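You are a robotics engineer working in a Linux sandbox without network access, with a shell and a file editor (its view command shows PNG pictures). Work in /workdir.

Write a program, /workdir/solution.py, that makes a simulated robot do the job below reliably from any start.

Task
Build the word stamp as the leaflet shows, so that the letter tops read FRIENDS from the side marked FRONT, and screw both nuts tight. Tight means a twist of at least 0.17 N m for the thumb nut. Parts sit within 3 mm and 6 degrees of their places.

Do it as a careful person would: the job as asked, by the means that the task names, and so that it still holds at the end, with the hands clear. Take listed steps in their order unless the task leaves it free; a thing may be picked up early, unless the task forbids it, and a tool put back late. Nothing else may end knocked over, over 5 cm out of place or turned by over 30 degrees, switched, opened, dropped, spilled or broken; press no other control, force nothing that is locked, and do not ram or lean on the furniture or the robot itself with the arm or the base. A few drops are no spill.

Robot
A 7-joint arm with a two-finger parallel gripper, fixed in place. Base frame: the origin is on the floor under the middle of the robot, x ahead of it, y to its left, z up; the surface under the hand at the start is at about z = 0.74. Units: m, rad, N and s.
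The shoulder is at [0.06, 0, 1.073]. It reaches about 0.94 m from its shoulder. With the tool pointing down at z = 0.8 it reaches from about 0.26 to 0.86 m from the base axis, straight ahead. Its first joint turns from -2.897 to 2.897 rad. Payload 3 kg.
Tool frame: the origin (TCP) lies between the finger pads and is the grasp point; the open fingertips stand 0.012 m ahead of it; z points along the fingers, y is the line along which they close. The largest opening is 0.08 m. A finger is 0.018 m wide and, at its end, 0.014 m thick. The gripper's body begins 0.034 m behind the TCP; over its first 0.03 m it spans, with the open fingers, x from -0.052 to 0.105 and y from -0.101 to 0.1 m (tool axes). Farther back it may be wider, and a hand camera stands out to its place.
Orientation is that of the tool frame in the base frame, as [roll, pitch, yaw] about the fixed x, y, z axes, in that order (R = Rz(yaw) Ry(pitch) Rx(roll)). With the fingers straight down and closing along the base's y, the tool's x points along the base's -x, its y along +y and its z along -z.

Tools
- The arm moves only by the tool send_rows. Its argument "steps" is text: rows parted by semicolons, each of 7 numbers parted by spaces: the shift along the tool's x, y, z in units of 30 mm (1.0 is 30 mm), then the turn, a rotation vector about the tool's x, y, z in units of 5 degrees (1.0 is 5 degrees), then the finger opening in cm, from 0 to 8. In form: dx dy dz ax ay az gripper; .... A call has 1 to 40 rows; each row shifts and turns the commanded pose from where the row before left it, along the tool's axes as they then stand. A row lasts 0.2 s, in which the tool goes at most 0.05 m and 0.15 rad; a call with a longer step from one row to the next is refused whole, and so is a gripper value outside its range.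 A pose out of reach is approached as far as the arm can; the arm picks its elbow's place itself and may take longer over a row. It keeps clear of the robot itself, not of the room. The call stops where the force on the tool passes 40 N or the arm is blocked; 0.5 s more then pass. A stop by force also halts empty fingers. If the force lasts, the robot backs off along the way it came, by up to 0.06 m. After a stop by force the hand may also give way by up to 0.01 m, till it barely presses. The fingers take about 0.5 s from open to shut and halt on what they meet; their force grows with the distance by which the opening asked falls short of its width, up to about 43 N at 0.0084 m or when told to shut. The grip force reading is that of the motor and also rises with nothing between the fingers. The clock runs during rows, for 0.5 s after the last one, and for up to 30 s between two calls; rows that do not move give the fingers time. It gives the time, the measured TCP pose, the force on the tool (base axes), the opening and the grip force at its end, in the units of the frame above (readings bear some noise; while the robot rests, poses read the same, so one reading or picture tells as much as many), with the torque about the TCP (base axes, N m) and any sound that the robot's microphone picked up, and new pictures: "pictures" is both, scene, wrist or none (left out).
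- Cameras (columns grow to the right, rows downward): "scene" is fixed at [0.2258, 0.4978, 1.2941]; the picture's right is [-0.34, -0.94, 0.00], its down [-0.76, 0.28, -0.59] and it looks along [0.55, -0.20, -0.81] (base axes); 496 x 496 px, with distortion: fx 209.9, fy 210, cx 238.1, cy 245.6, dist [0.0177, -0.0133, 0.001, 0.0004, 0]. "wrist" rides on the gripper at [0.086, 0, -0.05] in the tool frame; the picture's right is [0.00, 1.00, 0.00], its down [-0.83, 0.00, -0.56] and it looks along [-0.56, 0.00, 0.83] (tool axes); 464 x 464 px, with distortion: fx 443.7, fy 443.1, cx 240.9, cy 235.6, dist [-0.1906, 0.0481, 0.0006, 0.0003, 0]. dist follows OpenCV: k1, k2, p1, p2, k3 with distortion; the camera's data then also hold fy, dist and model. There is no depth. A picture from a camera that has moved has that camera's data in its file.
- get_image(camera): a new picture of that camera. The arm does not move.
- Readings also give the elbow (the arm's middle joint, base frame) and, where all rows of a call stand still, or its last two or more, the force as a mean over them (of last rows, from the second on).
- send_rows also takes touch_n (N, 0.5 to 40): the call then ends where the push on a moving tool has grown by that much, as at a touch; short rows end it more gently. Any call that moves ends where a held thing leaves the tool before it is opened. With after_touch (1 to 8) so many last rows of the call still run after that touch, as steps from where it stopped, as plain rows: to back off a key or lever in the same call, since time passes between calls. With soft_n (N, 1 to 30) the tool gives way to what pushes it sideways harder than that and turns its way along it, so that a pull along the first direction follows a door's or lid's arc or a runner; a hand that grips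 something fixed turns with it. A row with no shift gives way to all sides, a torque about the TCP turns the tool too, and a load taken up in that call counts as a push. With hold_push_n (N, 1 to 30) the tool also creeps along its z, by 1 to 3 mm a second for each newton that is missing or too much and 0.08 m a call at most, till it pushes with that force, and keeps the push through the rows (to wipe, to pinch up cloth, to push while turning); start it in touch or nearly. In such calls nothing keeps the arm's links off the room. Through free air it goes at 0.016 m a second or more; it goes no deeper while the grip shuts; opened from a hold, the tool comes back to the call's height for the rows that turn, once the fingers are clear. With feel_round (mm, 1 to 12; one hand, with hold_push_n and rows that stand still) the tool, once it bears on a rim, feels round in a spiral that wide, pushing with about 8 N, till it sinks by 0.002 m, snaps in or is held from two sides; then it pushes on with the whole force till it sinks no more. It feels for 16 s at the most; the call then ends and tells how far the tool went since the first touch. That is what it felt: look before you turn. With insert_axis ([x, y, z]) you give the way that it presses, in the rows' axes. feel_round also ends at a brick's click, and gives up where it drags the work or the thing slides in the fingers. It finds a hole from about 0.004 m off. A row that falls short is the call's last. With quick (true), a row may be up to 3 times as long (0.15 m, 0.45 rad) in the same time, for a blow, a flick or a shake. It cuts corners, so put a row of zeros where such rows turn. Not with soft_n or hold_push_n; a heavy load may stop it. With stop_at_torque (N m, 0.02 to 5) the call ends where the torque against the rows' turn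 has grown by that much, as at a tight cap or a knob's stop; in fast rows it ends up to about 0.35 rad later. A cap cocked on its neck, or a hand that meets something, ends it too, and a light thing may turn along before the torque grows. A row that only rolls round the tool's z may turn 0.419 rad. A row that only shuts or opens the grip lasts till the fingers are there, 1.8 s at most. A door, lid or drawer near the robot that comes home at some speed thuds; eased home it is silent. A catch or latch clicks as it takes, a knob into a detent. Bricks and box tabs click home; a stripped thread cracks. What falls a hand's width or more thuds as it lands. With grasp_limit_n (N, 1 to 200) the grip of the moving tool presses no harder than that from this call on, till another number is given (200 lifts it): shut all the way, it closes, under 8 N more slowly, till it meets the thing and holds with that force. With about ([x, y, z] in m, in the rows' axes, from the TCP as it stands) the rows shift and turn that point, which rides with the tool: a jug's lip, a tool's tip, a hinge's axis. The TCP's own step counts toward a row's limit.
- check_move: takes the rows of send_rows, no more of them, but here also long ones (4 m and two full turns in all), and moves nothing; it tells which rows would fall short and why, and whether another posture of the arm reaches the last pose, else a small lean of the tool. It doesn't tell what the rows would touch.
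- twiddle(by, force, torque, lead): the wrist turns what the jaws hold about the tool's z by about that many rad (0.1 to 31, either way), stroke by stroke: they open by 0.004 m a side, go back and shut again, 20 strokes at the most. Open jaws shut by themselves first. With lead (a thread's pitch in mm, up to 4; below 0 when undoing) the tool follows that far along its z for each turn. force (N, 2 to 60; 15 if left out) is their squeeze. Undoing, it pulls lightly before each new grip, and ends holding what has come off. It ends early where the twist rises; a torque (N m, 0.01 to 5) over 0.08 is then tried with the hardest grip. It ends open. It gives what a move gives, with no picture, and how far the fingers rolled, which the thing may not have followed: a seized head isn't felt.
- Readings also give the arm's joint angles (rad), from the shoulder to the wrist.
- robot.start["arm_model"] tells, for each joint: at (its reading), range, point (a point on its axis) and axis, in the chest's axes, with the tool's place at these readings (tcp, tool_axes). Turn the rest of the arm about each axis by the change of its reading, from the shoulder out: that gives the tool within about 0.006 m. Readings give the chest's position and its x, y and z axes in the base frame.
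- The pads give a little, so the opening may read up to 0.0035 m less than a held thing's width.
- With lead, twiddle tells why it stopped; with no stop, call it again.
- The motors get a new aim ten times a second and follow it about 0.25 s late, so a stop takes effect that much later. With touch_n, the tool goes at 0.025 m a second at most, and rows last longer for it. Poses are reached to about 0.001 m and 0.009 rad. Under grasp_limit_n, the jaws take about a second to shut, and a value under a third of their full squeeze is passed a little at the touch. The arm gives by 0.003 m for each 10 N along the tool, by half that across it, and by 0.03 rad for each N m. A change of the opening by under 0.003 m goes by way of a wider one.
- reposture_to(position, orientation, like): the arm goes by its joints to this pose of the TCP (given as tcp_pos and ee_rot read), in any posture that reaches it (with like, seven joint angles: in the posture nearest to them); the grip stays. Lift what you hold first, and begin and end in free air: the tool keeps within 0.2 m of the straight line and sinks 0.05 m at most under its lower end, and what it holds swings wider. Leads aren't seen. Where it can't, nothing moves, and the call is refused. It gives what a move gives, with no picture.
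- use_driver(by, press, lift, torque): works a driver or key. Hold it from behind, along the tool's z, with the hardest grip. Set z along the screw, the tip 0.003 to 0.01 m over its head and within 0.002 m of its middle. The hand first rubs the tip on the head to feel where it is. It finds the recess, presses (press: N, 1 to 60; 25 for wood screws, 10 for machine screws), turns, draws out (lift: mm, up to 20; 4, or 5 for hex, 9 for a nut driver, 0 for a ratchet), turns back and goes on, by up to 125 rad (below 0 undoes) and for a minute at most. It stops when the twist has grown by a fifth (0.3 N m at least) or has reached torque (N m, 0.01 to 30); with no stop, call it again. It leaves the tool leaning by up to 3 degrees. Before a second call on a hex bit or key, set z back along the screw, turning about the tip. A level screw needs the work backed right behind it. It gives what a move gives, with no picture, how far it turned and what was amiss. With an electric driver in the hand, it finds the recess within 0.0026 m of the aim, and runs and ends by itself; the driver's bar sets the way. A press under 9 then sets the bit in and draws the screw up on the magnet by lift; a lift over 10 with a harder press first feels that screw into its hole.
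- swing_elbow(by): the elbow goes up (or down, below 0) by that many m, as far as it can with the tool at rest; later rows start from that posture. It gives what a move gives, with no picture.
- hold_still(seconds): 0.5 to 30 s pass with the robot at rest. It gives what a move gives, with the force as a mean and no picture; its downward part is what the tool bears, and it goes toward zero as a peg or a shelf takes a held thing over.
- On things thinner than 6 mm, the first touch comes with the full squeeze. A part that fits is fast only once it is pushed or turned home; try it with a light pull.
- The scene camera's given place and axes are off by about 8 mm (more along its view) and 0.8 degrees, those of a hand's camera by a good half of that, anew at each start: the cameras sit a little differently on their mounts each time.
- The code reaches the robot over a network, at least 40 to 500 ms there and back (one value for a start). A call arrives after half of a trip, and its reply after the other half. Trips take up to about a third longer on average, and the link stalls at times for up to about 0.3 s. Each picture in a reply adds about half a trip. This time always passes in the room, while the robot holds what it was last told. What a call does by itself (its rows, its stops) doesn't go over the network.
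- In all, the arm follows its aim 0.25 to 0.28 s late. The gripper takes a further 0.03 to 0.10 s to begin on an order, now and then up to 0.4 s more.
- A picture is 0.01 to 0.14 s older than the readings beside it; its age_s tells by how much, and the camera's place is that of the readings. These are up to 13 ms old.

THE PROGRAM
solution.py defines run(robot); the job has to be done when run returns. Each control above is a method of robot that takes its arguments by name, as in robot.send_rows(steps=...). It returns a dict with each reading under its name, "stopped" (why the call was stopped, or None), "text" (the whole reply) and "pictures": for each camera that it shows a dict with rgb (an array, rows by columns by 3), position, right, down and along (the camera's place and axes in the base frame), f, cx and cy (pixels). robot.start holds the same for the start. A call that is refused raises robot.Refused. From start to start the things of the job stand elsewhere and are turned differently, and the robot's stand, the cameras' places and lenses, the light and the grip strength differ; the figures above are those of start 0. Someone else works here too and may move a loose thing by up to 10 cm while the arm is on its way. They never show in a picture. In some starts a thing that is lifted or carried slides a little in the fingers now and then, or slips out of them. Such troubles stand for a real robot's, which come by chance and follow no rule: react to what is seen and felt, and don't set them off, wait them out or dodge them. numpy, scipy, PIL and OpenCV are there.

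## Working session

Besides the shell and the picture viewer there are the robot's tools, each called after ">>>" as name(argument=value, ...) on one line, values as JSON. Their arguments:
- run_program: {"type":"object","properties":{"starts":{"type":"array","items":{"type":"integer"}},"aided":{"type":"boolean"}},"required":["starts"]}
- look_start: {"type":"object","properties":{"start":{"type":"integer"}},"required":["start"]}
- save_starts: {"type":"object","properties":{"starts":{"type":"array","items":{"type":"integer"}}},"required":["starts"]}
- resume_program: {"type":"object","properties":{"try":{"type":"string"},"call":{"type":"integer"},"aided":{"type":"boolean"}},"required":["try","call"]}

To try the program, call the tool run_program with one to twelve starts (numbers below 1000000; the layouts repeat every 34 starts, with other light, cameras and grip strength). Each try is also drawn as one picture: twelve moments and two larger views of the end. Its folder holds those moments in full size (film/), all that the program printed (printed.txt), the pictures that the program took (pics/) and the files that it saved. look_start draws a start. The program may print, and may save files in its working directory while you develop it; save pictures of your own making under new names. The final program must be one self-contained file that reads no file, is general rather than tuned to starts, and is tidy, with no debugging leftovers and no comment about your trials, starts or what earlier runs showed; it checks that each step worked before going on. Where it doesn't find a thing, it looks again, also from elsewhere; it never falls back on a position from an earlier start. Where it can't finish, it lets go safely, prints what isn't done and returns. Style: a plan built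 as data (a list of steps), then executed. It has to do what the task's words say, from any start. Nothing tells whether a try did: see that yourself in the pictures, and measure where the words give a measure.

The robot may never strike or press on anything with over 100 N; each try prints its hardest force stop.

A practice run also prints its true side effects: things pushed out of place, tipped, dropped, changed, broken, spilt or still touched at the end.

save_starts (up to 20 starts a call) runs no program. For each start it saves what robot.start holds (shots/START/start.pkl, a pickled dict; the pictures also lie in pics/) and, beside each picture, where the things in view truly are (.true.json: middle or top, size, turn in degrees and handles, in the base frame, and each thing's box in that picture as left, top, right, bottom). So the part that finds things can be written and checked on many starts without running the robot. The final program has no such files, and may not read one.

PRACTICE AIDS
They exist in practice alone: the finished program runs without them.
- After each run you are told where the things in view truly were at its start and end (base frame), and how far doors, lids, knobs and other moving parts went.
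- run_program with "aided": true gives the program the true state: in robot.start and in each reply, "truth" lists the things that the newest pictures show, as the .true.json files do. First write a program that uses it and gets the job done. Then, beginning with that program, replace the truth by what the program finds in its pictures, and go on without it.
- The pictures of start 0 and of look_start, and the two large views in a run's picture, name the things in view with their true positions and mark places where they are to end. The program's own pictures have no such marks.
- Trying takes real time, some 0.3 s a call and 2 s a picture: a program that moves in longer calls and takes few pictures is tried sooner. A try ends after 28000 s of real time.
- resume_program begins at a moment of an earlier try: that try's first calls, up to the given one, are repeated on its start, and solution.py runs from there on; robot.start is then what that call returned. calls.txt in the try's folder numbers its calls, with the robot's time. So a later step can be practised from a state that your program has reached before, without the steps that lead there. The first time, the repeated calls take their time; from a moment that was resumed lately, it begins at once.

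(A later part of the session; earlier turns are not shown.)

```bash
cd /workdir; cat src/a_base.py src/b_kit.py src/c_view.py
```

```text
"""Builds the word stamp FRIENDS: seven letter pegs, the handle bar and two thumb nuts.

Poses are 4 x 4 matrices in the bench frame. Its origin is the middle of the letter frame's top,
x runs along the word, y away from the FRONT side and z up. Lengths are in m, angles in degrees.
"""
from dataclasses import dataclass, replace
from functools import cached_property, lru_cache
from itertools import compress, product

import cv2
import numpy as np
from numpy.linalg import inv, norm
from scipy.spatial import ConvexHull
from scipy.spatial.transform import Rotation


class Trouble(Exception):
    """A step did not work out."""


class BoardMoved(Trouble):
    """The board has to be found anew."""


# ---------------------------------------------------------------- geometry

UP = np.array([0.0, 0.0, 1.0])


def pose(axes=np.eye(3), origin=(0, 0, 0)):
    T = np.eye(4)
    T[:3, :3], T[:3, 3] = axes, origin
    return T


def shift(x=0.0, y=0.0, z=0.0):
    return pose(origin=(x, y, z))


def turn(axis, angle):
    return pose(Rotation.from_euler(axis, angle, degrees=True).as_matrix())


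def twist(d):
    """The pose given by a shift (m) and a rotation vector (rad)."""
    return pose(cv2.Rodrigues(np.array(d[3:6], float))[0], d[:3])


def rotvec(T):
    return Rotation.from_matrix(T[..., :3, :3]).as_rotvec()


def apply(T, points):
    return np.asarray(points) @ T[:3, :3].T + T[:3, 3]


def unit(v):
    return v / np.maximum(norm(v, axis=-1, keepdims=True), 1e-12)


def angle_between(a, b):
    return np.degrees(np.arccos(np.clip(np.sum(unit(a) * unit(b), -1), -1, 1)))


def raising(direction):
    """The least turn that makes a direction point up."""
    axis = np.cross(direction, UP)
    axis = unit(axis) if norm(axis) > 1e-6 else np.array([0.0, 1.0, 0.0])
    return twist([0, 0, 0, *axis * np.radians(angle_between(direction, UP))])


def heading_of(v):
    return np.degrees(np.arctan2(v[1], v[0]))


def wrap(angle):
    return (angle + 180) % 360 - 180


def hand_pose(point, heading, lean=0.0):
    """Fingers down at point, the camera facing heading; a positive lean lifts the camera's side."""
    return shift(*point) @ turn("z", heading) @ turn("y", 180 + lean)


def span(*limits):
    """A box (pose, half sizes) from its x, y and z ranges."""
    low, high = np.array(limits, float).T
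    return shift(*(low + high) / 2), (high - low) / 2


def placed(T, boxes):
    return [(T @ B, half) for B, half in boxes]


def swollen(boxes, margin):
    return [(B, half + margin) for B, half in boxes]


def skin(boxes, step):
    """Points that cover the faces of boxes."""
    points = []
    for B, half in boxes:
        ticks = [np.linspace(-h, h, int(np.ceil(2 * h / step)) + 1) for h in half]
        grid = np.stack(np.meshgrid(*ticks), -1).reshape(-1, 3)
        points.append(apply(B, grid[np.isclose(abs(grid), half).any(1)]))
    return np.vstack(points)


def distance(points, boxes):
    """The least distance from any of the points to any of the boxes."""
    low, high, least = points.min(0), points.max(0), 0.05
    for B, half in boxes:
        reach = abs(B[:3, :3]) @ half + least
        if np.all(B[:3, 3] + reach > low) and np.all(B[:3, 3] - reach < high):
            outside = np.maximum(abs((points - B[:3, 3]) @ B[:3, :3]) - half, 0)
            least = min(least, np.sqrt(np.einsum("ij,ij->i", outside, outside).min()))
    return least


def hidden(points, eye, boxes):
    """Which points have one of the boxes between them and the eye."""
    covered = np.zeros(len(points), bool)
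    for B, half in boxes:
        start = (points - B[:3, 3]) @ B[:3, :3]
        way = (eye - points) @ B[:3, :3] + 1e-12
        a, b = (1e-4 - half - start) / way, (half - 1e-4 - start) / way
        leave = np.maximum(a, b).min(1)
        covered |= (np.minimum(a, b).max(1) < leave) & (leave > 0)
    return covered


# ---------------------------------------------------------------- the kit and the hand

@dataclass
class Prism:
    """An upright piece of a thing: its paint, its outline (counterclockwise) and its lower and upper level."""
    paint: str
    outline: np.ndarray
    low: float
    high: float
    hole: bool = False

    def ring(self, z):
        return np.c_[self.outline, np.full(len(self.outline), z)]

    @cached_property
    def corners(self):
        return np.vstack([self.ring(self.low), self.ring(self.high)])

    @cached_property
    def box(self):
        return span(*zip(self.corners.min(0), self.corners.max(0)))

    def edges(self, eye, step):
        """Points on the edges that face the eye, their tangents, and which lie on the silhouette."""
        top, bottom = self.ring(self.high), self.ring(self.low)
        side = np.roll(top, -1, 0) - top
        facing = np.sum(np.cross(side, [0, 0, 1]) * (eye - top), 1) > 0
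        if self.high == self.low:
            lines = [(top, side, np.full(len(top), eye[2] > self.high), False)]
        else:
            before = np.roll(facing, 1)
            creased = ~(facing & before) | (len(top) == 4)
            lines = [(top, side, facing, eye[2] > self.high), (bottom, side, facing, eye[2] < self.low),
                     (bottom, top - bottom, facing & creased, before & creased)]
        starts, ways = (np.vstack([line[k] for line in lines]) for k in (0, 1))
        faces = np.concatenate([one.astype(int) + other for _, _, one, other in lines])
        counts = np.where(faces > 0, np.clip(norm(ways, axis=1) / step, 1, 60), 0).astype(int)
        line = np.repeat(np.arange(len(counts)), counts)
        share = (np.arange(len(line)) - (counts.cumsum() - counts)[line] + 1) / (counts[line] + 1)
        return starts[line] + share[:, None] * ways[line], unit(ways[line]), faces[line] == 1


def block(paint, half_x, half_y, low, high, at=(0, 0), hole=False):
    return Prism(paint, np.array([(1, 1), (-1, 1), (-1, -1), (1, -1)]) * (half_x, half_y) + at, low, high, hole)


def disc(paint, radius, low, high, at=(0, 0), hole=False):
    angles = np.radians(np.arange(0, 360, 12 if radius > 0.005 else 22.5))
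    return Prism(paint, radius * np.c_[np.cos(angles), np.sin(angles)] + at, low, high, hole)


@dataclass
class Site:
    """Where a part can be gripped: a frame whose y is the closing line, the half sizes (x, z) of the face
    that a pad meets, the width between the pads, how little it is liked, and the width added if it is askew."""
    frame: np.ndarray
    face: tuple
    width: float
    cost: float = 0.0
    skew: float = 0.0


@dataclass(eq=False)
class Part:
    """A loose part. It is known by its first piece and may lie as in rests. It can be fitted from the
    hand poses in fitting (each with a cost), which grip it as the first site does."""
    name: str
    pieces: list
    rests: list
    sites: list
    fitting: list
    seat: np.ndarray
    letter: str = ""
    pose: np.ndarray = None
    fitted: bool = False

    @property
    def shape(self):
        return [piece.box for piece in self.pieces if not piece.hole]

    @property
    def corners(self):
        return np.vstack([piece.corners for piece in self.pieces])

    @property
    def middle(self):
        return self.pieces[0].box[0][:3, 3]

    @property
    def length(self):
        return 2 * self.pieces[0].box[1][0]

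    @property
    def long(self):
        return bool(self.length > 0.1)

    def boxes(self):
        return placed(self.pose, self.shape)


BOARD_Z, TABLE_Z = -0.030, -0.039
SOCKET_PITCH, STUD_X, STUD_TOP, THREAD_TOP, THREAD_PITCH = 0.0195, 0.092, 0.045, 0.034, 0.001
PEG_TOP, PEG_LENGTH, BAR_TOP, NUT_HEIGHT = 0.018, 0.0368, 0.028, 0.015
WORD = dict(zip("FRIENDS", ("red", "orange", "yellow", "green", "teal", "blue", "purple")))


def make_peg(letter):
    """A peg's origin is the middle of its top; it reads along x."""
    pieces = [block(WORD[letter], 0.0087, 0.0119, -0.0177, 0), block("wood", 0.00725, 0.00725, -0.035, -0.0177),
              block("rubber", 0.00645, 0.00645, -PEG_LENGTH, -0.035)]
    rests = [np.eye(4), turn("x", 180), turn("y", 90), turn("x", 90), turn("x", 73)]
    sites = [*[Site(shift(z=-0.0088) @ turn("z", a), (0.0087, 0.0088), 0.0238) for a in (0, 180)],
             *[Site(shift(z=-0.0088) @ turn("z", a), (0.0119, 0.0088), 0.0174) for a in (90, 270)],
             *[Site(shift(z=-PEG_LENGTH / 2) @ turn("x", a), (0.0064, 0.0064), PEG_LENGTH, 1) for a in (90, 270)]]
    sites += [replace(site, frame=site.frame @ turn("z", a), cost=3, skew=0.006) for site in sites[:4] for a in (-18, 18)]
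    fitting = [(hand_pose((x, 0, z), heading), (heading == 0) + 200 * (x + z + 0.001))
               for x, z, heading in product((0.003, 0.006), (-0.004, -0.001, 0.002), (180, 0))]
    seat = shift((list(WORD).index(letter) - 3) * SOCKET_PITCH, 0, PEG_TOP)
    return Part(f"peg {letter}", pieces, rests, sites, fitting, seat, letter)


def make_bar():
    """The bar's origin is the middle of its underside."""
    pieces = [block("brown", 0.108, 0.014, 0, 0.01), block("wood", 0.044, 0.0098, 0.01, 0.031),
              *[disc("brown", 0.0034, 0.01, 0.01, (x, 0), True) for x in (-STUD_X, STUD_X)]]
    sites = [*[Site(turn("z", a) @ shift(x, 0, 0.021) @ turn("x", roll), (0.009, 0.007), 0.0198,
                    10 * abs(x) + abs(roll) / 6, abs(roll) / 4000)
               for x, a, roll in product((0, -0.03, 0.03), (0, 180), (0, -10, 10, -20, 20))],
             *[Site(turn("z", a) @ shift(x, 0, 0.005), (0.009, 0.005), 0.028, 25 * abs(x))
               for x, a in product((-0.095, -0.065, 0.065, 0.095), (0, 180))]]
    fitting = [(turn("z", a) @ hand_pose((x, 0, 0.025), 180), 20 * abs(x - 0.022))
               for x, a in product((0.022, 0.01, 0, -0.015, -0.028, 0.03), (0, 180))]
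    return Part("handle bar", pieces, [np.eye(4)], sites, fitting, shift(z=PEG_TOP))


def make_nut(name, x):
    """A nut's origin is the middle of its flat side; its seat is where the stud's thread begins."""
    pieces = [disc("brass", 0.0108, -0.01, 0), disc("brass", 0.006, -NUT_HEIGHT, -0.01),
              disc("brass", 0.0031, 0, 0, hole=True)]
    rests = [np.eye(4), turn("x", 180), turn("x", 90), turn("x", 45)]
    sites = [Site(shift(z=-0.005) @ turn("z", a), (0.003, 0.005), 0.0216) for a in range(0, 360, 15)]
    fitting = [(hand_pose((0, 0, z), a), 200 * z) for z, a in product((0, 0.003), range(0, 360, 15))]
    return Part(name, pieces, rests, sites, fitting, shift(x, 0, THREAD_TOP + NUT_HEIGHT))


FRAME = block("brown", 0.108, 0.018, -0.014, 0)
SOCKETS = [block("brown", 0.00765, 0.00765, 0, 0, (k * SOCKET_PITCH, 0), True) for k in range(-3, 4)]
STUDS = [disc("steel", 0.003, 0, STUD_TOP, (x, 0)) for x in (-STUD_X, STUD_X)]
PLATE = block("steel", 0.1298, 0.0416, BOARD_Z, -0.0226)
MAT = block("mat", 0.11, 0.128, BOARD_Z, BOARD_Z, (0, 0.035))
LANDMARKS = [FRAME, *SOCKETS, *STUDS, PLATE, MAT]
BOARD = span((-0.37, 0.37), (-0.105, 0.175), (TABLE_Z - 0.02, BOARD_Z))
TABLE = span((-2, 2), (-2, 2), (TABLE_Z - 0.2, TABLE_Z))
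WALLS = [span((0.57, 0.8), (-2, 2), (-1, 1)), span((-2, 2), (0.41, 0.6), (-1, 1))]
CLUTTER = span((-0.6, 0.6), (-0.4, 0.42), (TABLE_Z, 0.022))
CLAMP = span((-0.118, 0.118), (-0.028, 0.028), (BOARD_Z, -0.004))
RACKS = [span((-0.345, end), (y - 0.016, y + 0.016), (BOARD_Z, -0.018))
         for y, end in ((-0.05, -0.15), (0.02, -0.15), (0.09, -0.254))]
RACK_SLOTS = [(x, y) for y, n in ((-0.05, 4), (0.02, 4), (0.09, 2)) for x in -0.326 + 0.0522 * np.arange(n)]
PINS = [span((x - 0.002, x + 0.002), (-0.042, -0.038), (BOARD_Z, -0.019)) for x in (0.20, 0.27)]
FIXTURES = [FRAME.box, PLATE.box, CLAMP, *[stud.box for stud in STUDS], *RACKS, *PINS]

# The hand, in the tool frame.
CAMERA = shift(0.086, 0, -0.05) @ turn("y", -34.2) @ turn("z", 90)
HAND_BODY = skin([span((-0.022, 0.022), (-0.102, 0.102), (-0.06, -0.034)),
                  span((-0.032, 0.032), (-0.102, 0.102), (-0.16, -0.06)),
                  span((-0.053, -0.03), (-0.025, 0.025), (-0.095, -0.047)),
                  (CAMERA @ shift(z=-0.011), np.array([0.02, 0.014, 0.013]))], 0.006)
HAND_NECK = skin([span((-0.047, 0.047), (-0.047, 0.047), (-0.29, -0.1))], 0.02)


def fingers(gap):
    """The two fingers as boxes in the tool frame."""
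    finger = [span((-0.009, 0.009), (gap / 2, gap / 2 + 0.014), (-0.012, 0.012)),
              span((-0.0105, 0.0105), (gap / 2 + 0.002, gap / 2 + 0.021), (-0.022, -0.012)),
              span((-0.0105, 0.0105), (gap / 2, gap / 2 + 0.027), (-0.036, -0.022))]
    return finger + placed(turn("z", 180), finger)


def floor_under(point):
    """The level of the board or the table under a point."""
    return BOARD_Z if np.all(abs(point - BOARD[0][:3, 3])[:2] < BOARD[1][:2]) else TABLE_Z


# ---------------------------------------------------------------- pictures

# Each paint's ranges of hue (degrees) and saturation, under white light.
PAINTS = {
    "red": [(-7, 14, 0.25, 1)], "orange": [(18, 29.5, 0.64, 1)], "yellow": [(40.5, 52, 0.45, 1)],
    "green": [(88, 135, 0.2, 1)], "teal": [(162, 188, 0.25, 1)], "blue": [(200, 234, 0.14, 1)],
    "purple": [(258, 332, 0.11, 1)], "rubber": [(-2, 18, 0.35, 1)], "wood": [(29, 39, 0.33, 0.7)],
    "brown": [(15, 28.5, 0.15, 0.62)], "brass": [(31, 47, 0.68, 1), (42, 68, 0.25, 1)],
    "mat": [(136, 162, 0.13, 0.4)], "steel": [(-360, 360, -1, 0.12)], "paper": [(30, 75, 0.075, 0.26)],
}


class View:
    """A picture with its camera's pose. mount corrects the given pose, in the camera's axes."""

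    def __init__(self, picture, place=np.eye(4), mount=np.zeros(6), white=np.ones(3), hand=np.eye(4), gap=None):
        self.picture, self.paints = picture, {}
        self.rgb = (picture["rgb"] / white).astype(np.float32)
        self.given = pose(np.c_[picture["right"], picture["down"], picture["along"]], picture["position"])
        self.focal = np.array([picture["f"], picture.get("fy", picture["f"])])
        self.centre = np.array([picture["cx"], picture["cy"]])
        self.dist = np.array(picture.get("dist", np.zeros(5)), float)
        self.hand, self.gap = hand, gap
        self.locate(place, mount)

    def locate(self, place, mount):
        self.place, self.pose = place, inv(place) @ self.given @ twist(mount)
        self.eye = self.pose[:3, 3]
        return self

    @property
    def fingers(self):
        return [] if self.gap is None else swollen(placed(inv(self.place) @ self.hand, fingers(self.gap)), 0.001)

    def project(self, points):
        d = (np.asarray(points) - self.eye) @ self.pose[:3, :3]
        depth = np.maximum(d[..., 2], 1e-3)
        x, y = d[..., 0] / depth, d[..., 1] / depth
        k1, k2, p1, p2, k3 = self.dist
        r = np.minimum(x * x + y * y, 3.0)
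        gain = 1 + r * (k1 + r * (k2 + r * k3))
        bent = [x * gain + 2 * p1 * x * y + p2 * (r + 2 * x * x), y * gain + p1 * (r + 2 * y * y) + 2 * p2 * x * y]
        return np.clip(np.stack(bent, -1) * self.focal + self.centre, -2000, 2000)

    def ray(self, pixel):
        flat = (np.array(pixel, float) - self.centre) / self.focal
        x, y = cv2.undistortPoints(flat.reshape(1, 1, 2), np.eye(3), self.dist).ravel()
        return unit(self.pose[:3, :3] @ [x, y, 1])

    def scale(self, point):
        """Pixels per metre at a point."""
        return self.focal[0] / norm(point - self.eye)

    def inside(self, pixels, margin=4):
        return np.all((pixels > margin) & (pixels < np.array(self.rgb.shape[1::-1]) - margin), -1)

    def rectify(self, image, xs, ys, z):
        """The image as seen from above on the level z; rows follow ys, columns xs."""
        X, Y = np.meshgrid(xs, ys)
        return sample(image, self.project(np.stack([X, Y, np.full_like(X, z)], -1)), cv2.BORDER_CONSTANT)

    @cached_property
    def hsv(self):
        return cv2.cvtColor(cv2.GaussianBlur(self.rgb, (0, 0), 0.7) / 255, cv2.COLOR_RGB2HSV).transpose(2, 0, 1)

    @cached_property
    def clear(self):
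        """1 where the fingers don't cover the picture."""
        mask = np.ones(self.rgb.shape[:2], np.float32)
        for box in self.fingers:
            fill(mask, self.project(skin([box], 1.0)), 0)
        return mask

    def painted(self, paint, near=None):
        """How much each pixel looks like a paint, from 0 to 1. Print on a thing at near is painted over."""
        size = 1 if near is None else 2 * int(0.0017 * self.scale(near)) + 3
        if (paint, size) not in self.paints:
            hue, saturation, value = self.hsv
            match = np.zeros_like(hue)
            for first, last, pale, deep in PAINTS[paint]:
                inside = np.minimum(((last - first) / 2 - abs(wrap(hue - (first + last) / 2))) / 3,
                                    np.minimum(saturation - pale, deep + 0.05 * (deep == 1) - saturation) / 0.08)
                match = np.maximum(match, np.clip(np.minimum(inside + 0.5, value / 0.05 - 1), 0, 1))
            kernel = cv2.getStructuringElement(cv2.MORPH_ELLIPSE, (size, size))
            self.paints[paint, size] = cv2.morphologyEx(match * self.clear, cv2.MORPH_CLOSE, kernel)
        return self.paints[paint, size]


def white_point(views):
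    """The light's tint, from the grey table."""
    pixels = np.vstack([view.picture["rgb"][::4, ::4].reshape(-1, 3) for view in views]).astype(float)
    high, low = pixels.max(1), pixels.min(1)
    grey = pixels[(low > 0.8 * high) & (high > 60) & (high < 225)]
    return np.median(grey / grey.mean(1, keepdims=True), 0)


def fill(image, pixels, value):
    cv2.fillConvexPoly(image, cv2.convexHull(np.round(pixels * 8).astype(np.int32)), value, shift=3)


def sample(image, pixels, border=cv2.BORDER_REPLICATE):
    grid = pixels.astype(np.float32).reshape(len(pixels), -1, 2)
    values = cv2.remap(image, grid, None, cv2.INTER_LINEAR, borderMode=border)
    return values.reshape(pixels.shape[:-1] + image.shape[2:])


# ---------------------------------------------------------------- fitting a known shape to pictures

def visible_edges(view, pieces, T, blockers):
    """For each piece of a thing at T: its edge points in sight, their pixels, the picture's way out of the
    piece at each, and which of them lie on its silhouette."""
    eye, blockers = apply(inv(T), view.eye), placed(inv(T), list(blockers) + view.fingers)
    for piece in pieces:
        middle = piece.box[0][:3, 3]
        points, tangents, rim = piece.edges(eye, 5 / view.scale(apply(T, middle)))
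        solids = [other.box for other in pieces if other is not piece and other.high > other.low]
        pixels = view.project(apply(T, points))
        keep = view.inside(pixels) & ~hidden(points, eye, solids + blockers)
        if keep.any():
            across = unit(view.project(apply(T, points + 1e-4 * tangents)) - pixels)[:, ::-1] * [1, -1]
            outward = np.sum(across * (view.project(apply(T, points + 0.01 * (points - middle))) - pixels), 1)
            across *= np.where((outward < 0) != piece.hole, -1, 1)[:, None]
            yield piece, points[keep], pixels[keep], across[keep], rim[keep]


def find_steps(image, pixels, across, reach, falling):
    """Near each pixel, the offset of the image's steepest fall (or change), and its height."""
    offsets = np.arange(-reach - 1, reach + 1.01, 0.5)
    line = pixels[:, None] + offsets[:, None] * across[:, None]
    profile = sum(sample(image, line + k * (across[:, ::-1] * [1, -1])[:, None]) for k in (-1, 0, 1)) / 3
    steps, offsets = profile[:, :-4] - profile[:, 4:], offsets[2:-2]
    steps = steps if falling else norm(steps, axis=-1)
    rows, i = np.arange(len(steps)), (steps * np.exp(-0.5 * (offsets / reach) ** 2)).argmax(1)
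    inner = np.clip(i, 1, len(offsets) - 2)
    a, b, c = (steps[rows, inner + k] for k in (-1, 0, 1))
    return offsets[inner] + 0.5 * np.clip(0.5 * (a - c) / np.minimum(a - 2 * b + c, -1e-6), -1, 1), b * (i == inner)


def edge_marks(view, pieces, T, blockers, reach):
    """Pairs a thing's edge points with edges in the picture: over a wide reach with the ends of its paint,
    over a narrow one with any change of colour. Gives points, pixels and directions, and the points' count."""
    marks, count = [np.zeros((0, 7))], 0
    for piece, points, pixels, across, rim in visible_edges(view, pieces, T, blockers):
        if reach > 3:
            offset, height = find_steps(paint_of(view, piece, T), pixels, across, reach, True)
            use = rim & (height > 0.25)
        else:
            offset, height = find_steps(view.rgb, pixels, across, reach, False)
            use = height > 7
        marks.append(np.c_[points, pixels + offset[:, None] * across, across][use])
        count += len(points)
    return np.vstack(marks), count


def paint_of(view, piece, T):
    return view.painted(piece.paint, T[:3, 3] if piece.paint in WORD.values() else None)


def misses(view, T, marks):
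    """How far, in pixels, the marked points of a thing at T lie off their edges."""
    return np.sum((view.project(apply(T, marks[:, :3])) - marks[:, 3:5]) * marks[:, 5:], 1)


def robust_fit(residuals, spreads, tolerance, start):
    """The parameters, each with its expected spread about 0, that suit the residuals best."""
    spreads = np.maximum(spreads, 1e-9)
    d = start / spreads
    base = residuals(start) / tolerance
    J = np.stack([(residuals((d + 1e-3 * e) * spreads) / tolerance - base) / 1e-3 for e in np.eye(len(d))], 1)
    step = np.zeros(len(d))
    for slack in (16, 8, 4, 2, 1, 1, 1, 1):
        weighed = J.T / (1 + (base + J @ step) ** 2 / slack)
        step = -np.linalg.solve(weighed @ J + np.eye(len(d)), weighed @ base + d)
    return (d + step) * spreads


def refine(views, pieces, T, spreads, blockers=(), reaches=(10, 7, 4, 2.5, 2), axes=np.eye(3)):
    """Moves a thing from T till its edges meet those in the views; gives its pose and the share of edges met.
    spreads are its expected shifts (m) and turns (rad) along and about the axes."""
    pivot, d = pose(axes, apply(T, pieces[0].box[0][:3, 3])), np.zeros(6)

    def moved(d):
        return pivot @ twist(d) @ inv(pivot) @ T

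    def residuals(d):
        trial = moved(d)
        return np.concatenate([misses(view, trial, m) for view, m in zip(views, marks)])

    for reach in reaches:
        marks, counts = zip(*[edge_marks(view, pieces, moved(d), blockers, reach) for view in views])
        d = robust_fit(residuals, spreads, 0.3 * reach, d)
    return moved(d), np.sum(abs(residuals(d)) < 1.2) / max(sum(counts), 1)


def slide_onto_paint(view, pieces, T, reach, blockers=()):
    """Shifts a thing level, by up to reach, to where its silhouette best meets the ends of its paint."""
    step = max(2 / view.scale(T[:3, 3]), reach / 12)
    ticks = np.arange(-reach, reach + step / 2, step)
    moves = np.stack(np.meshgrid(ticks, ticks, [0.0]), -1).reshape(-1, 1, 3)
    score = -norm(moves[:, 0], axis=1) / reach
    for piece, points, _, across, rim in visible_edges(view, pieces, T, blockers):
        if rim.any():
            paint, pixels = paint_of(view, piece, T), view.project(apply(T, points[rim]) + moves)
            fall = sample(paint, pixels - 3 * across[rim]) - sample(paint, pixels + 3 * across[rim])
            score += np.sum(fall * view.inside(pixels), 1)
    return shift(*moves[score.argmax(), 0]) @ T


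def agreement(view, pieces, T):
    """The area (m2) of a thing at T that shows the right paint less that which doesn't, and the whole area."""
    height = apply(inv(T), view.eye)[2]
    pieces = sorted((p for p in pieces if not p.hole or height > p.high), key=lambda p: -abs(height - (p.low + p.high) / 2))
    hulls = [view.project(apply(T, piece.corners)) for piece in pieces]
    size = view.rgb.shape[1::-1]
    low, high = np.clip(np.vstack(hulls).min(0), 0, size).astype(int), np.clip(np.vstack(hulls).max(0) + 2, 0, size).astype(int)
    if min(high - low) < 1:
        return np.zeros(2)
    window = np.s_[low[1]:high[1], low[0]:high[0]]
    labels, sums = np.zeros((high - low)[::-1], np.uint8), np.zeros(2)
    for k, hull in enumerate(hulls, 1):
        fill(labels, hull - low, k)
    labels[view.clear[window] == 0] = 0
    for k, piece in enumerate(pieces, 1):
        if not piece.hole:
            paint = paint_of(view, piece, T)[window][labels == k]
            weight = {"wood": 0.4, "rubber": 1.5}.get(piece.paint, 1.0)
            sums += weight * np.array([2 * paint.sum() - paint.size, paint.size])
    return sums / view.scale(T[:3, 3]) ** 2
```

```bash
cd /workdir; cat src/d_find.py
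```

```text
# ---------------------------------------------------------------- finding things

CELL = 0.003
MAP_X, MAP_Y = np.arange(-0.6, 0.6, CELL), np.arange(-0.39, 0.42, CELL)
MAP = np.stack(np.meshgrid(MAP_X, MAP_Y, [0.0]), -1)[:, :, 0]


def on_map(image, points):
    """What a map of the table holds at points."""
    cells = np.clip(np.round((points[:, 1::-1] - MAP[0, 0, 1::-1]) / CELL).astype(int), 0, np.array(MAP.shape[:2]) - 1)
    return image[cells[:, 0], cells[:, 1]]


def over(points, box, margin=0.0):
    """Which points lie over or under a box."""
    return np.all(abs(apply(inv(box[0]), points))[..., :2] < box[1][:2] + margin, -1)


def sightings(part, views, taken):
    """Rough poses where the views show the part's paint in a patch of its size, the likeliest first.
    The boxes in taken are left out."""
    main, long = part.pieces[0], part.long
    seen = np.max([view.rectify(paint_of(view, main, np.eye(4)), MAP_X, MAP_Y, -0.022 if long else -0.012)
                   for view in views], 0)
    seen[np.any([over(MAP, box) for box in taken], 0)] = 0
    ticks = np.arange(-1, 1.001, 1 / round((part.length / 2 + 0.03) / CELL))
    grid = np.stack(np.meshgrid(ticks, ticks, [0.0]), -1)[:, :, 0] * (len(ticks) // 2) * CELL
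    yaws, scores = np.arange(0, 180, 3 if long else 45), []
    for yaw in yaws:
        local = apply(turn("z", -yaw), grid)
        inside = over(local, main.box) & ~(long & (abs(local[..., 0]) < 0.045))
        around = over(local, main.box, 0.012 if long else 0.022) & ~over(local, main.box, 0.004 if long else 0.012)
        scores.append(cv2.filter2D(seen, -1, inside / inside.sum() - 1.5 * around / around.sum()))
    best, found = np.max(scores, 0), []
    while best.max() > 0.25 and len(found) < 4:
        i = np.unravel_index(best.argmax(), best.shape)
        level = floor_under(MAP[i]) + (0.005 if long else 0.018)
        found.append(shift(*MAP[i][:2], level) @ turn("z", yaws[np.argmax([s[i] for s in scores])]) @ shift(*-part.middle))
        best[norm(MAP - MAP[i], axis=-1) < 0.012 + part.length / 2] = 0
    return found


def patch_ray(view, part, near):
    """The ray to the middle of the patch of a part's paint near a point, or None."""
    paint, scale = paint_of(view, part.pieces[0], shift(*near)), view.scale(near)
    solid = cv2.morphologyEx(np.uint8(paint > 0.5), cv2.MORPH_OPEN, np.ones((3, 3), np.uint8))
    bridge = 2 * int((0.008 if part.letter else 0.001) * scale) + 1
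    solid = cv2.morphologyEx(solid, cv2.MORPH_CLOSE, np.ones((bridge, bridge), np.uint8))
    best = (0.05, None)
    for contour in cv2.findContours(solid, cv2.RETR_EXTERNAL, cv2.CHAIN_APPROX_SIMPLE)[0]:
        moments = cv2.moments(cv2.convexHull(contour))
        area = moments["m00"] / scale ** 2 / 0.0005
        if area > 0.15:
            middle = np.array([moments["m10"], moments["m01"]]) / moments["m00"]
            weight = min(area, 1 / area) * np.exp(-0.5 * (norm(middle - view.project(near)) / scale / 0.02) ** 2)
            best = max(best, (weight, view.ray(middle)), key=lambda b: b[0])
    return best[1]


def lettering(views, part, T):
    """How well the top of a peg at T shows its letter and underline, from -1 to 1; None if it is out of sight."""
    ink = np.zeros((200, 200), np.uint8)
    cv2.putText(ink, part.letter, (30, 160), cv2.FONT_HERSHEY_SIMPLEX, 5, 255, 19)
    x, y, width, height = cv2.boundingRect(ink)
    half = 5 if part.letter == "I" else 22
    template = np.zeros((88, 62), np.float32)
    template[12:64, 31 - half:31 + half] = cv2.resize(ink[y:y + height, x:x + width], (2 * half, 52))
    template[73:80, 7:55] = 255
    template = cv2.GaussianBlur(template, (0, 0), 2.5) * (-1 if part.pieces[0].paint in ("orange", "yellow") else 1)
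    face = apply(T, np.stack(np.meshgrid(np.arange(-30.5, 31), np.arange(43.5, -44, -1), [0.0]), -1)[:, :, 0] * 0.00025)
    scores = []
    for view in views:
        pixels = view.project(face)
        if angle_between(view.eye - T[:3, 3], T[:3, 2]) < 72 and view.inside(pixels, 0).all():
            patch = sample(view.rgb.sum(-1), pixels)
            scores.append(cv2.matchTemplate(patch, template[3:-3, 3:-3], cv2.TM_CCOEFF_NORMED).max())
    return max(scores, default=None)


def judge(views, part, T):
    """Turns a peg at T to the way its letter reads. Gives the pose and its merit, in m2 of matching paint."""
    merit = sum(agreement(view, part.pieces, T)[0] for view in views) / len(views)
    if part.letter and lettering(views, part, T) is not None:
        reading, T = max(((lettering(views, part, U), U) for U in (T, T @ turn("z", 180))), key=lambda r: r[0])
        merit += 0.0003 * (reading - 0.35)
    return T, merit


def recognise(views, part, rough, blockers):
    """The pose of a part near a rough one, from views of several sides, and the share of its edges met;
    None if they don't show it."""
    near = apply(rough, part.middle)
    if part.long:
        trials = [slide_onto_paint(view, part.pieces, rough @ turn("z", a), 0.015) for view in views for a in (-2, 2)]
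    else:
        rays = [(view.eye, way) for view in views if (way := patch_ray(view, part, near)) is not None]
        if len(rays) < 2:
            return None
        crosses = [np.eye(3) - np.outer(way, way) for _, way in rays]
        near = np.linalg.solve(sum(crosses) + 0.01 * np.eye(3), sum(c @ r[0] for c, r in zip(crosses, rays)) + 0.01 * near)
        trials = []
        for rest in part.rests:
            poses = [shift(*near) @ turn("z", yaw) @ rest @ shift(*-part.middle) for yaw in range(0, 360, 12)]
            merits = np.array([sum(agreement(view, part.pieces, T)[0] for view in views) for T in poses])
            peaks = [k for k in np.argsort(-merits) if merits[k] >= max(merits[k - 1], merits[(k + 1) % len(poses)])]
            trials += [poses[k] for k in peaks[:3]]
    best = (-np.inf, None, 0)
    for trial in trials:
        T, share = refine(views, part.pieces, trial, [0.006] * 3 + [0.03, 0.03, 0.1], blockers)
        T, merit = judge(views, part, T)
        lowest = apply(T, part.corners)[:, 2].min() - floor_under(apply(T, part.middle))
        merit += 0.0004 * share - 0.02 * max(-lowest - 0.003, 0) - 0.01 * np.clip(lowest - 0.003, 0, 0.006)
        best = max(best, (merit, T, share), key=lambda b: b[0])
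    return (squared_up(part, best[1]), best[2]) if shows(views, part, *best[1:]) else None


def shows(views, part, T, share):
    """Whether the views bear out a part's pose: its edges, its paint, which gloss may wash out, and its letter."""
    matching, whole = sum(agreement(view, part.pieces, T) for view in views)
    reading = lettering(views, part, T) if part.letter and T[2, 2] > 0.9 else None
    if reading is not None and reading < max(0.35, lettering(views, part, T @ turn("z", 180))):
        return False
    return share > 0.48 and matching > max(1.3 - 2 * share, -0.2) * whole


def squared_up(part, T):
    """The pose with a slight tilt, which is the measuring's own, taken out."""
    axes = [2] if part.pieces[0].paint == "brass" else [0, 1, 2]
    up = max((sign * T[:3, k] for k in axes for sign in (-1, 1)), key=lambda axis: axis[2])
    if angle_between(up, UP) > (0.8 if part.long else 6):
        return T
    pivot = shift(*apply(T, part.middle))
    return pivot @ raising(up) @ inv(pivot) @ T


def follow(view, part, blockers):
    """The pose of a part that may have shifted a little, from one more view; None if it isn't there."""
    T = slide_onto_paint(view, part.pieces, part.pose, 0.008, blockers)
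    T, share = refine([view], part.pieces, T, [0.003, 0.003, 0.0002, 0, 0, 0.003 if part.long else 0.03], blockers, (5, 2.5, 2))
    return T if shows([view], part, T, share) else None


def find_board(view, z):
    """The bench frame as a picture in the base frame shows it (wooden board, green mat), and how well."""
    cell, size = 0.006, 70
    xs, ys = np.arange(-0.7, 1.5, cell), np.arange(-1.4, 1.4, cell)
    seen = view.rectify(np.ones(view.rgb.shape[:2], np.float32), xs, ys, z) > 0.99
    red, green, blue = view.rgb.transpose(2, 0, 1) / (view.rgb.sum(-1) + 40)
    maps = [view.rectify(feature, xs, ys, z) for feature in (red - blue, green - red)]
    maps = [np.where(seen, flat - np.median(flat[seen]), 0).astype(np.float32) for flat in maps]
    ticks = np.arange(-size, size + 1) * cell
    grid = np.stack(np.meshgrid(ticks, ticks, [0.0]), -1)[:, :, 0]
    X, Y = np.meshgrid(xs[size:-size], ys[size:-size])
    best = (-np.inf, None)
    for yaw in range(-180, 180, 2):
        local = apply(turn("z", -yaw), grid)
        metal, board = over(local, PLATE.box), over(local, BOARD)
        mat, around = over(local, MAT.box) & ~metal, over(local, BOARD, 0.04) & ~board
        metal, mat, around, wood = (area / area.sum() for area in (metal, mat, around, board & ~mat & ~metal))
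        templates = wood - (around + mat) / 2, 2 * mat - wood - (around + metal) / 2
        score = sum(cv2.matchTemplate(m, t.astype(np.float32), cv2.TM_CCORR) for m, t in zip(maps, templates))
        back = turn("z", yaw)[:2, 1]
        score[(X * back[0] + Y * back[1] < 0) | (np.hypot(X, Y) > 1.0)] = -1
        i = np.unravel_index(score.argmax(), score.shape)
        if score[i] > best[0]:
            best = (score[i], shift(X[i], Y[i], z - BOARD_Z) @ turn("z", yaw))
    return best[1], best[0]


def fit_board(view, reach, blockers=()):
    """Where one view shows the board, in the bench frame as it stands, and the share of its edges met."""
    blockers, T = [CLAMP, *blockers], np.eye(4)
    if reach > 0.015:
        spins = [slide_onto_paint(view, LANDMARKS, turn("z", a), reach, blockers) for a in range(-4, 5, 2)]
        T = max((refine([view], LANDMARKS, T, [0.01, 0.01, 0.01, 0, 0, 0.03], blockers) for T in spins), key=lambda r: r[1])[0]
    elif reach > 0.003:
        T = slide_onto_paint(view, LANDMARKS, T, reach, blockers)
    return refine([view], LANDMARKS, T, [reach / 3, reach / 3, reach / 40, 0, 0, reach], blockers, (7, 4, 2.5, 2))


def calibrate(views, place, mount, level_spread):
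    """Fits the board's place and the wrist camera's mount together; also gives the share of edges met."""
    marks, count = [], 0
    for view in views:
        T, _ = fit_board(view.locate(place, mount), 0.014)
        T, _ = refine([view], LANDMARKS, T, [0.006] * 3 + [0.01] * 3, [CLAMP])
        found, expected = edge_marks(view, LANDMARKS, T, [CLAMP], 2)
        marks.append(found)
        count += expected

    def moved(d):
        return place @ twist([*d[:3], 0, 0, d[3]]), mount + d[4:]

    def residuals(d):
        return np.concatenate([misses(view.locate(*moved(d)), np.eye(4), m) for view, m in zip(views, marks)])

    d = np.zeros(10)
    for tolerance in (5, 2, 0.6, 0.6):
        d = robust_fit(residuals, [0.02, 0.02, level_spread, 0.05, *[0.005] * 3, *[0.008] * 3], tolerance, d)
    return *moved(d), np.sum(abs(residuals(d)) < 1.2) / max(count, 1)


def leaflet_box(x, y, yaw, half_width):
    """The leaflet, which leans back from the middle of its lower edge at x, y."""
    return shift(x, y, TABLE_Z) @ turn("z", yaw) @ turn("x", 54) @ shift(0, 0.165, -0.03), np.array([half_width, 0.17, 0.033])


def find_leaflet(views):
    """The leaflet's box from its lower edge, or None."""
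    paper = np.max([view.rectify(view.painted("paper"), MAP_X, MAP_Y, TABLE_Z) for view in views], 0) > 0.5
    paper = cv2.morphologyEx(np.uint8(paper & (MAP[..., 1] > 0.17) & (abs(MAP[..., 0]) < 0.3)), cv2.MORPH_CLOSE, np.ones((3, 3), np.uint8))
    paper = cv2.morphologyEx(paper, cv2.MORPH_OPEN, np.ones((5, 5), np.uint8)) > 0
    xs, ys = MAP_X[paper.any(0)], MAP_Y[paper.argmax(0)][paper.any(0)]
    if len(xs) < 0.3 / CELL:
        return None
    slope = max(np.arange(-0.15, 0.151, 0.01), key=lambda k: np.sum(abs(ys - k * xs - np.median(ys - k * xs)) < CELL))
    level = np.median(ys - slope * xs)
    left, right = xs[abs(ys - slope * xs - level) < 3 * CELL][[0, -1]]
    middle = (left + right) / 2
    return leaflet_box(middle, level + slope * middle - CELL, np.degrees(slope), 0.215 + abs(right - left - 0.42) / 2)


def find_cloths(views):
    """A height map of the big coloured things that lie beside the board."""
    shown, coloured = np.zeros(MAP.shape[:2]), np.zeros(MAP.shape[:2])
    for view in views:
        shown += view.rectify(view.clear, MAP_X, MAP_Y, TABLE_Z) > 0.99
        coloured += view.rectify(view.clear * (view.hsv[1] > 0.35), MAP_X, MAP_Y, TABLE_Z) > 0.5
    cloth = np.uint8((coloured > 0.6 * shown) & ~over(MAP, BOARD, 0.004) & (abs(MAP[..., 0]) < 0.55))
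    cores = cv2.morphologyEx(cloth, cv2.MORPH_OPEN, np.ones((13, 13), np.uint8))
    cloth &= cv2.dilate(cores, np.ones((11, 11), np.uint8))
    depth = cv2.distanceTransform(cloth, cv2.DIST_L2, 3) * CELL
    return np.where(cloth, TABLE_Z + np.minimum(0.008 + 1.5 * depth, 0.06), -1.0)


def find_spares(views):
    """Boxes for the other letters' pegs, which stand in the racks."""
    spares = []
    for x, y in RACK_SLOTS:
        top = skin([span((x - 0.005, x + 0.005), (y - 0.008, y + 0.008), (0.007, 0.007))], 0.002)
        if all(sample(view.painted(paint, top[0]), view.project(top), cv2.BORDER_CONSTANT).mean() < 0.6
               for view in views for paint in ("wood", *WORD.values())):
            spares.append(span((x - 0.009, x + 0.009), (y - 0.012, y + 0.012), (BOARD_Z, 0.007)))
    return spares
```

```bash
cd /workdir; cat src/e_arm.py src/f_bench.py
```

```text
# ---------------------------------------------------------------- the arm

class Arm:
    """Moves the tool to poses in the bench frame and takes pictures."""

    def __init__(self, robot):
        self.robot, self.state = robot, robot.start
        self.place, self.mount, self.white, self.offset = np.eye(4), np.zeros(6), np.ones(3), np.zeros(3)
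        self.opening = min(self.state["finger_gap"], 0.08)
        self.aim = self.measured()
        model = robot.start["arm_model"]
        chest = pose(np.transpose(robot.start["chest axes"]), robot.start["chest position"])
        self.rest, self.limits = np.array(model["at"]), np.array(model["range"])
        self.pivots, self.axes = apply(chest, model["point"]), unit(np.array(model["axis"]) @ chest[:3, :3].T)
        self.rest_tool = chest @ pose(Rotation.from_matrix(np.transpose(model["tool_axes"])).as_matrix(), model["tcp"])

    def measured(self):
        """The tool's pose in the base frame."""
        return pose(Rotation.from_euler("xyz", self.state["ee_rot"]).as_matrix(), self.state["tcp_pos"] + self.offset)

    @property
    def tool(self):
        return inv(self.place) @ self.measured()

    @property
    def gap(self):
        return self.state["finger_gap"]

    @property
    def joints(self):
        return np.array(self.state["joint angles"])

    def forward(self, joints):
        """Tool poses, joint points and joint axes in the base frame, for rows of joint angles."""
        T, points, axes = np.tile(np.eye(4), (len(joints), 1, 1)), [], []
        for i, (pivot, axis) in enumerate(zip(self.pivots, self.axes)):
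            points.append(T[:, :3, :3] @ pivot + T[:, :3, 3])
            axes.append(T[:, :3, :3] @ axis)
            step = np.tile(np.eye(4), (len(joints), 1, 1))
            step[:, :3, :3] = Rotation.from_rotvec(np.outer(joints[:, i] - self.rest[i], axis)).as_matrix()
            step[:, :3, 3] = pivot - step[:, :3, :3] @ pivot
            T = T @ step
        return T @ self.rest_tool, np.stack(points, 1), np.stack(axes, 1)

    def solve(self, poses):
        """Elbow-up joint angles for tool poses, and which of the poses they reach with room to spare."""
        goal = self.place @ np.asarray(poses)
        q = np.tile([0, 0.5, 0, 1.9, 0, 0.8, 0.0], (len(goal), 1))
        q[:, 0] = np.arctan2(goal[:, 1, 3], goal[:, 0, 3])
        middle = self.limits[6].mean()
        q[:, 6] = (q[:, 0] - np.arctan2(-goal[:, 0, 1], goal[:, 1, 1]) - middle + np.pi) % (2 * np.pi) - np.pi + middle
        low, high = self.limits[:, 0] + 0.1, self.limits[:, 1] - 0.1
        low[3] = 0.68
        for k in range(32):
            T, points, axes = self.forward(q)
            miss = np.hstack([goal[:, :3, 3] - T[:, :3, 3], 0.3 * rotvec(goal @ inv(T))])
            J = np.concatenate([np.cross(axes, T[:, None, :3, 3] - points), 0.3 * axes], 2)
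            pull = np.array([0, 0, 1e-3, 0, 3e-4, 0, 0]) * (k < 18)
            normal = J @ J.transpose(0, 2, 1) + np.diag(pull + (2e-3 if k < 18 else 1e-4))
            wish = J @ miss[..., None] - (pull * q)[..., None]
            step = np.linalg.solve(normal, wish)[..., 0]
            stuck = np.where(step < 0, q <= low, q >= high)
            step = np.linalg.solve(normal + 100 * stuck[..., None] * np.eye(7), wish)[..., 0]
            q = np.clip(q + step * np.minimum(1, 0.4 / (abs(step).max(1, keepdims=True) + 1e-9)), low, high)
        return q, (norm(miss, axis=1) < 0.001) & (abs(q[:, 2]) < 0.9)

    def wrist(self, joints):
        """Points around the arm's wrist, in the bench frame."""
        centre = apply(inv(self.place), self.forward(joints[None])[1][0, 4])
        return centre + 0.085 * unit(np.array([d for d in product((-1, 0, 1), repeat=3) if any(d)], float))

    def send(self, rows, **options):
        self.state = self.robot.send_rows(steps=";".join(rows), **options)
        return self.state["stopped"]

    def row(self, move=np.zeros(3), spin=np.zeros(3)):
        return " ".join(f"{v:.5f}" for v in (*move / 0.03, *np.degrees(spin) / 5, self.opening * 100))

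    def move(self, goal, step=0.03, **options):
        """Goes straight to a pose, by at most step a row. Tells why it stopped short, if it did."""
        goal = self.place @ goal
        way, spin = goal[:3, 3] - self.aim[:3, 3], rotvec(inv(self.aim) @ goal)
        count = int(np.clip(np.ceil(max(norm(way) / step, norm(spin) / 0.1)), 1, 40))
        rows = [self.row((self.aim @ twist([0, 0, 0, *spin * k / count]))[:3, :3].T @ way / count, spin / count)
                for k in range(count)]
        stopped = self.send(rows, **options)
        self.aim = self.measured() if stopped else goal
        return stopped

    def settle(self, goal, tolerance=0.0004):
        """Goes to a pose and trims away what the readings show to be left."""
        stopped = self.move(goal, 0.01)
        for _ in range(5):
            miss = goal @ inv(self.tool)
            way, spin = goal[:3, 3] - self.tool[:3, 3], rotvec(miss)
            if stopped or (norm(way[:2]) < tolerance and abs(way[2]) < 0.001 and norm(spin) < 0.005):
                break
            aim = inv(self.place) @ self.aim
            stopped = self.move(pose(twist([0, 0, 0, *0.7 * spin])[:3, :3] @ aim[:3, :3], aim[:3, 3] + 0.7 * way))
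        return stopped

    def nudge(self, way, step=0.01, **options):
        """Shifts the commanded pose."""
        return self.move(shift(*way) @ inv(self.place) @ self.aim, step, **options)

    def grip(self, opening, **options):
        self.opening = float(np.clip(opening, 0, 0.08))
        self.send([self.row()] * 3, **options)

    def swing(self, goal, joints):
        """Goes to a pose by the joints."""
        goal = self.place @ goal
        self.state = self.robot.reposture_to(position=(goal[:3, 3] - self.offset).tolist(), like=joints.tolist(),
                                             orientation=Rotation.from_matrix(goal[:3, :3]).as_euler("xyz").tolist())
        self.aim = self.measured() if self.state["stopped"] else goal
        return self.state["stopped"]

    def look(self):
        """Takes a picture at rest, and brings the tool's readings in line with the camera's place."""
        self.send([self.row()], pictures="wrist")
        picture = self.state["pictures"]["wrist"]
        change = (View(picture).given @ inv(CAMERA) - self.measured())[:3, 3]
        self.offset, self.aim = self.offset + change, shift(*change) @ self.aim
        return View(picture, self.place, self.mount, self.white, self.measured(), self.gap)

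    def feel(self, reach):
        """Presses down lightly and feels round till the held thing sinks into its place."""
        self.send([self.row()] * 10, hold_push_n=6, feel_round=reach * 1000)
        self.aim = self.measured()

    def twiddle(self, turns):
        """Runs a nut down its thread with a light grip."""
        self.state = self.robot.twiddle(by=2 * np.pi * turns, lead=THREAD_PITCH * 1000, torque=0.08)
        self.aim, self.opening = self.measured(), min(self.gap, 0.08)

    def wrench(self, angle, torque):
        """Turns what is gripped clockwise by an angle, or till it resists with the torque. Tells whether it did."""
        return bool(self.move(inv(self.place) @ self.aim @ turn("z", angle), stop_at_torque=torque))

    def twist_felt(self):
        """The torque (N m) that the hand bears about the vertical, as a mean of readings."""
        readings = []
        for _ in range(10):
            self.send([self.row()])
            readings.append(self.state["moment"][2])
        return np.mean(readings)


# ---------------------------------------------------------------- getting about and looking

SURVEY = [(0.28, -0.15), (0.28, 0.08), (-0.04, 0.08), (-0.36, 0.08), (-0.36, -0.15), (-0.04, -0.15)]


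@lru_cache
def hand_points(gap):
    return np.vstack([HAND_BODY, HAND_NECK, skin(fingers(gap), 0.003)])


class Bench:
    """What is known of the things on the table, and safe ways for the arm among them."""

    def __init__(self, robot):
        self.robot, self.arm = robot, Arm(robot)
        parts = [*map(make_peg, WORD), make_bar(), make_nut("left nut", -STUD_X), make_nut("right nut", STUD_X)]
        self.parts = {part.name: part for part in parts}
        self.leaflet, self.spares, self.cloths = leaflet_box(0, 0.18, 0, 0.27), [], np.full(MAP.shape[:2], -1.0)
        self.held = self.hold = None
        self.failed, self.surveys = [], 0

    def part_boxes(self, *but):
        return [box for part in self.parts.values() if part.pose is not None and part not in but for box in part.boxes()]

    def obstacles(self, *but):
        return [*FIXTURES, *WALLS, self.leaflet, *self.spares, *self.part_boxes(*but)]

    def blockers(self, part):
        """What may hide a part from the camera."""
        return [FRAME.box, *[stud.box for stud in STUDS], *self.spares, *self.part_boxes(part)]

    def load(self):
        """The held part's boxes in the tool frame."""
        return [] if self.held is None else placed(inv(self.hold.tool), self.held.shape)

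    def moving_points(self):
        points = hand_points(round(self.arm.gap, 2))
        return points if self.held is None else np.vstack([points, skin(self.load(), 0.005)])

    def headroom(self, tools, joints):
        """For each tool pose, how far the hand and its load keep from all that may lie on the table."""
        points, boxes = self.moving_points(), self.obstacles() + [CLUTTER]
        return (distance(np.vstack([apply(T, points), self.arm.wrist(q)]), boxes) for T, q in zip(tools, joints))

    def path_is_clear(self, start, end):
        path = np.linspace(start, end, int(abs(end - start).max() / 0.06) + 3)
        rooms = list(self.headroom(inv(self.arm.place) @ self.arm.forward(path)[0], path))
        return min(rooms) >= min(0.02, 0.8 * rooms[0], 0.8 * rooms[-1])

    def raised(self, tool):
        """A tool pose, lifted till the hand and its load are well over what lies on the table."""
        return shift(z=max(0.045 - apply(tool, self.moving_points())[:, 2].min(), 0)) @ tool

    def check_load(self):
        if self.held is not None and self.arm.gap < self.hold.width - 0.006:
            name, self.held = self.held.name, None
            raise Trouble(f"the {name} slipped out of the fingers")

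    def rise(self):
        goal = self.raised(self.arm.tool)
        if goal[2, 3] > self.arm.tool[2, 3] + 0.003:
            self.arm.move(goal, 0.015)
        self.check_load()

    def travel(self, goal):
        """Brings the hand through free air to a pose, going higher where the direct way is too tight."""
        self.rise()
        arm, here = self.arm, self.arm.tool
        routes = [[shift(z=height - T[2, 3]) @ T for T in (here, goal) if height - T[2, 3] > 0.01]
                  for height in (-1.0, 0.12, 0.17, 0.23)]
        for route in routes + [route[:1] + [hand_pose((0, -0.1, 0.25), 90)] + route[1:] for route in routes]:
            joints, reached = arm.solve(route + [goal])
            stops, joints = [T for T, ok in zip(route + [goal], reached) if ok], joints[reached]
            if reached[-1] and all(self.path_is_clear(a, b) for a, b in zip([arm.joints, *joints], joints)):
                break
        else:
            raise Trouble("there is no clear way for the arm")
        for T, q in zip(stops, joints):
            try:
                stopped = arm.swing(T, q)
            except self.robot.Refused:
                stopped = arm.move(T) or norm(arm.tool[:3, 3] - T[:3, 3]) > 0.01
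            self.check_load()
            if stopped:
                raise Trouble("the arm stopped on its way")

    def creep(self, goal, step=0.005):
        """Goes straight to a pose where nothing should be in the way, ready to stop at a touch."""
        stopped = self.arm.move(goal, step, touch_n=4)
        self.check_load()
        if stopped or norm(self.arm.tool[:3, 3] - goal[:3, 3]) > 0.005:
            raise Trouble("something was in the hand's way")

    def descend_to(self, tool):
        above = self.raised(tool)
        self.travel(above)
        if above[2, 3] > tool[2, 3]:
            self.creep(tool)

    def look_at(self, target, far, heading, lean, unlike=()):
        """Takes a picture of a point from as near to the wished side and slant as the arm can, and from
        another direction than the views in unlike."""
        def eye_pose(option):
            return hand_pose(target, *option) @ pose(CAMERA[:3, :3]) @ shift(z=-far)

        def cost(option):
            alike = sum(max(45 - angle_between(-eye_pose(option)[:3, 2], view.eye - target), 0) for view in unlike)
            return abs(option[0] - heading) / 4 + abs(option[1] - lean) + 3 * alike

        if self.held is None and self.arm.opening < 0.08:
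            self.rise()
            self.arm.grip(0.08)
        options = sorted(product(heading + np.arange(-180, 180, 15), range(-30, 51, 10)), key=cost)
        tools = np.array([eye_pose(option) @ inv(CAMERA) for option in options])
        joints, reached = self.arm.solve(tools)
        for T, room in zip(tools[reached], self.headroom(tools[reached], joints[reached])):
            if room > 0.022:
                self.travel(T)
                return self.arm.look()
        raise Trouble("there is no place to look from")

    def survey(self):
        """Pictures of the whole table, each time from another side."""
        heading, lean = [(90, 20), (150, 20), (30, 20), (90, 40), (270, 30)][self.surveys % 5]
        self.surveys += 1
        return [self.look_at((x, y, TABLE_Z), 0.42, heading, lean) for x, y in SURVEY]

    def could_lie(self, part, T):
        """Whether a part at T rests on something and isn't inside another thing."""
        points, ground = skin(placed(T, part.shape), 0.005), [TABLE, BOARD, *self.obstacles(part)]
        rests = distance(points, ground) < 0.004 or on_map(self.cloths, points).max() > TABLE_Z
        return rests and distance(apply(T, [part.middle]), self.part_boxes(part) + self.spares) > 0.002

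    def examine(self, part, rough, looks=2):
        """Looks at a place from several sides. Sets the part's pose, and tells whether it is there."""
        target, views, part.pose, best = apply(rough, part.middle), [], None, 0
        for side in (-45, 45, 135, -135):
            views.append(self.look_at(target, 0.3 if part.long else 0.2, 90 + side + 20 * (self.surveys % 3 - 1), 10, views))
            for earlier in [[view] for view in views[:-1]] + [views[:-1]] * (len(views) > 2):
                T, share = recognise(earlier + views[-1:], part, rough, self.blockers(part)) or (None, 0)
                if share > best and self.could_lie(part, T):
                    part.pose, best = T, share
            if best > 0.7 or len(views) >= looks + (best > 0):
                break
        return best > 0

    def find(self, parts, views=None):
        """Finds the parts, and any other loose one that is no longer where it was seen."""
        for attempt in range(4):
            views = views if views and attempt == 0 else self.survey()
            for part in self.parts.values():
                if part.pose is not None and not part.fitted:
                    if all(agreement(view, part.pieces, part.pose)[0] <= 0 for view in views):
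                        part.pose = None
            for part in sorted(self.parts.values(), key=lambda p: p.letter == "I"):
                taken = [span((-0.2, 0.2), (self.leaflet[0][1, 3] - 0.11, 1), (0, 1)), *[CLAMP] * part.long]
                taken += [box for other in self.parts.values() if other.pose is not None
                          and other.pieces[0].paint in ("brass", "yellow") for box in swollen(other.boxes(), 0.006)]
                if part.pose is None and part is not self.held:
                    places = sightings(part, views, taken)[:2 + attempt] + [part.seat] * (attempt > 0)
                    any(self.examine(part, rough, 2 + (attempt > 0)) for rough in places)
            if all(part.pose is not None for part in parts):
                return
        raise Trouble("can't find the " + " and the ".join(part.name for part in parts if part.pose is None))

    def relocate(self, view, reach):
        """Follows the board, which may slide on the table, with the bench frame. Tells whether it is seen."""
        T, share = fit_board(view, reach, swollen(self.part_boxes() + placed(self.arm.tool, self.load()), 0.001))
        if share > 0.45:
            self.arm.place = self.arm.place @ shift(*T[:2, 3]) @ turn("z", heading_of(T[:, 0]))
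            view.locate(self.arm.place, self.arm.mount)
        return share > 0.45
```

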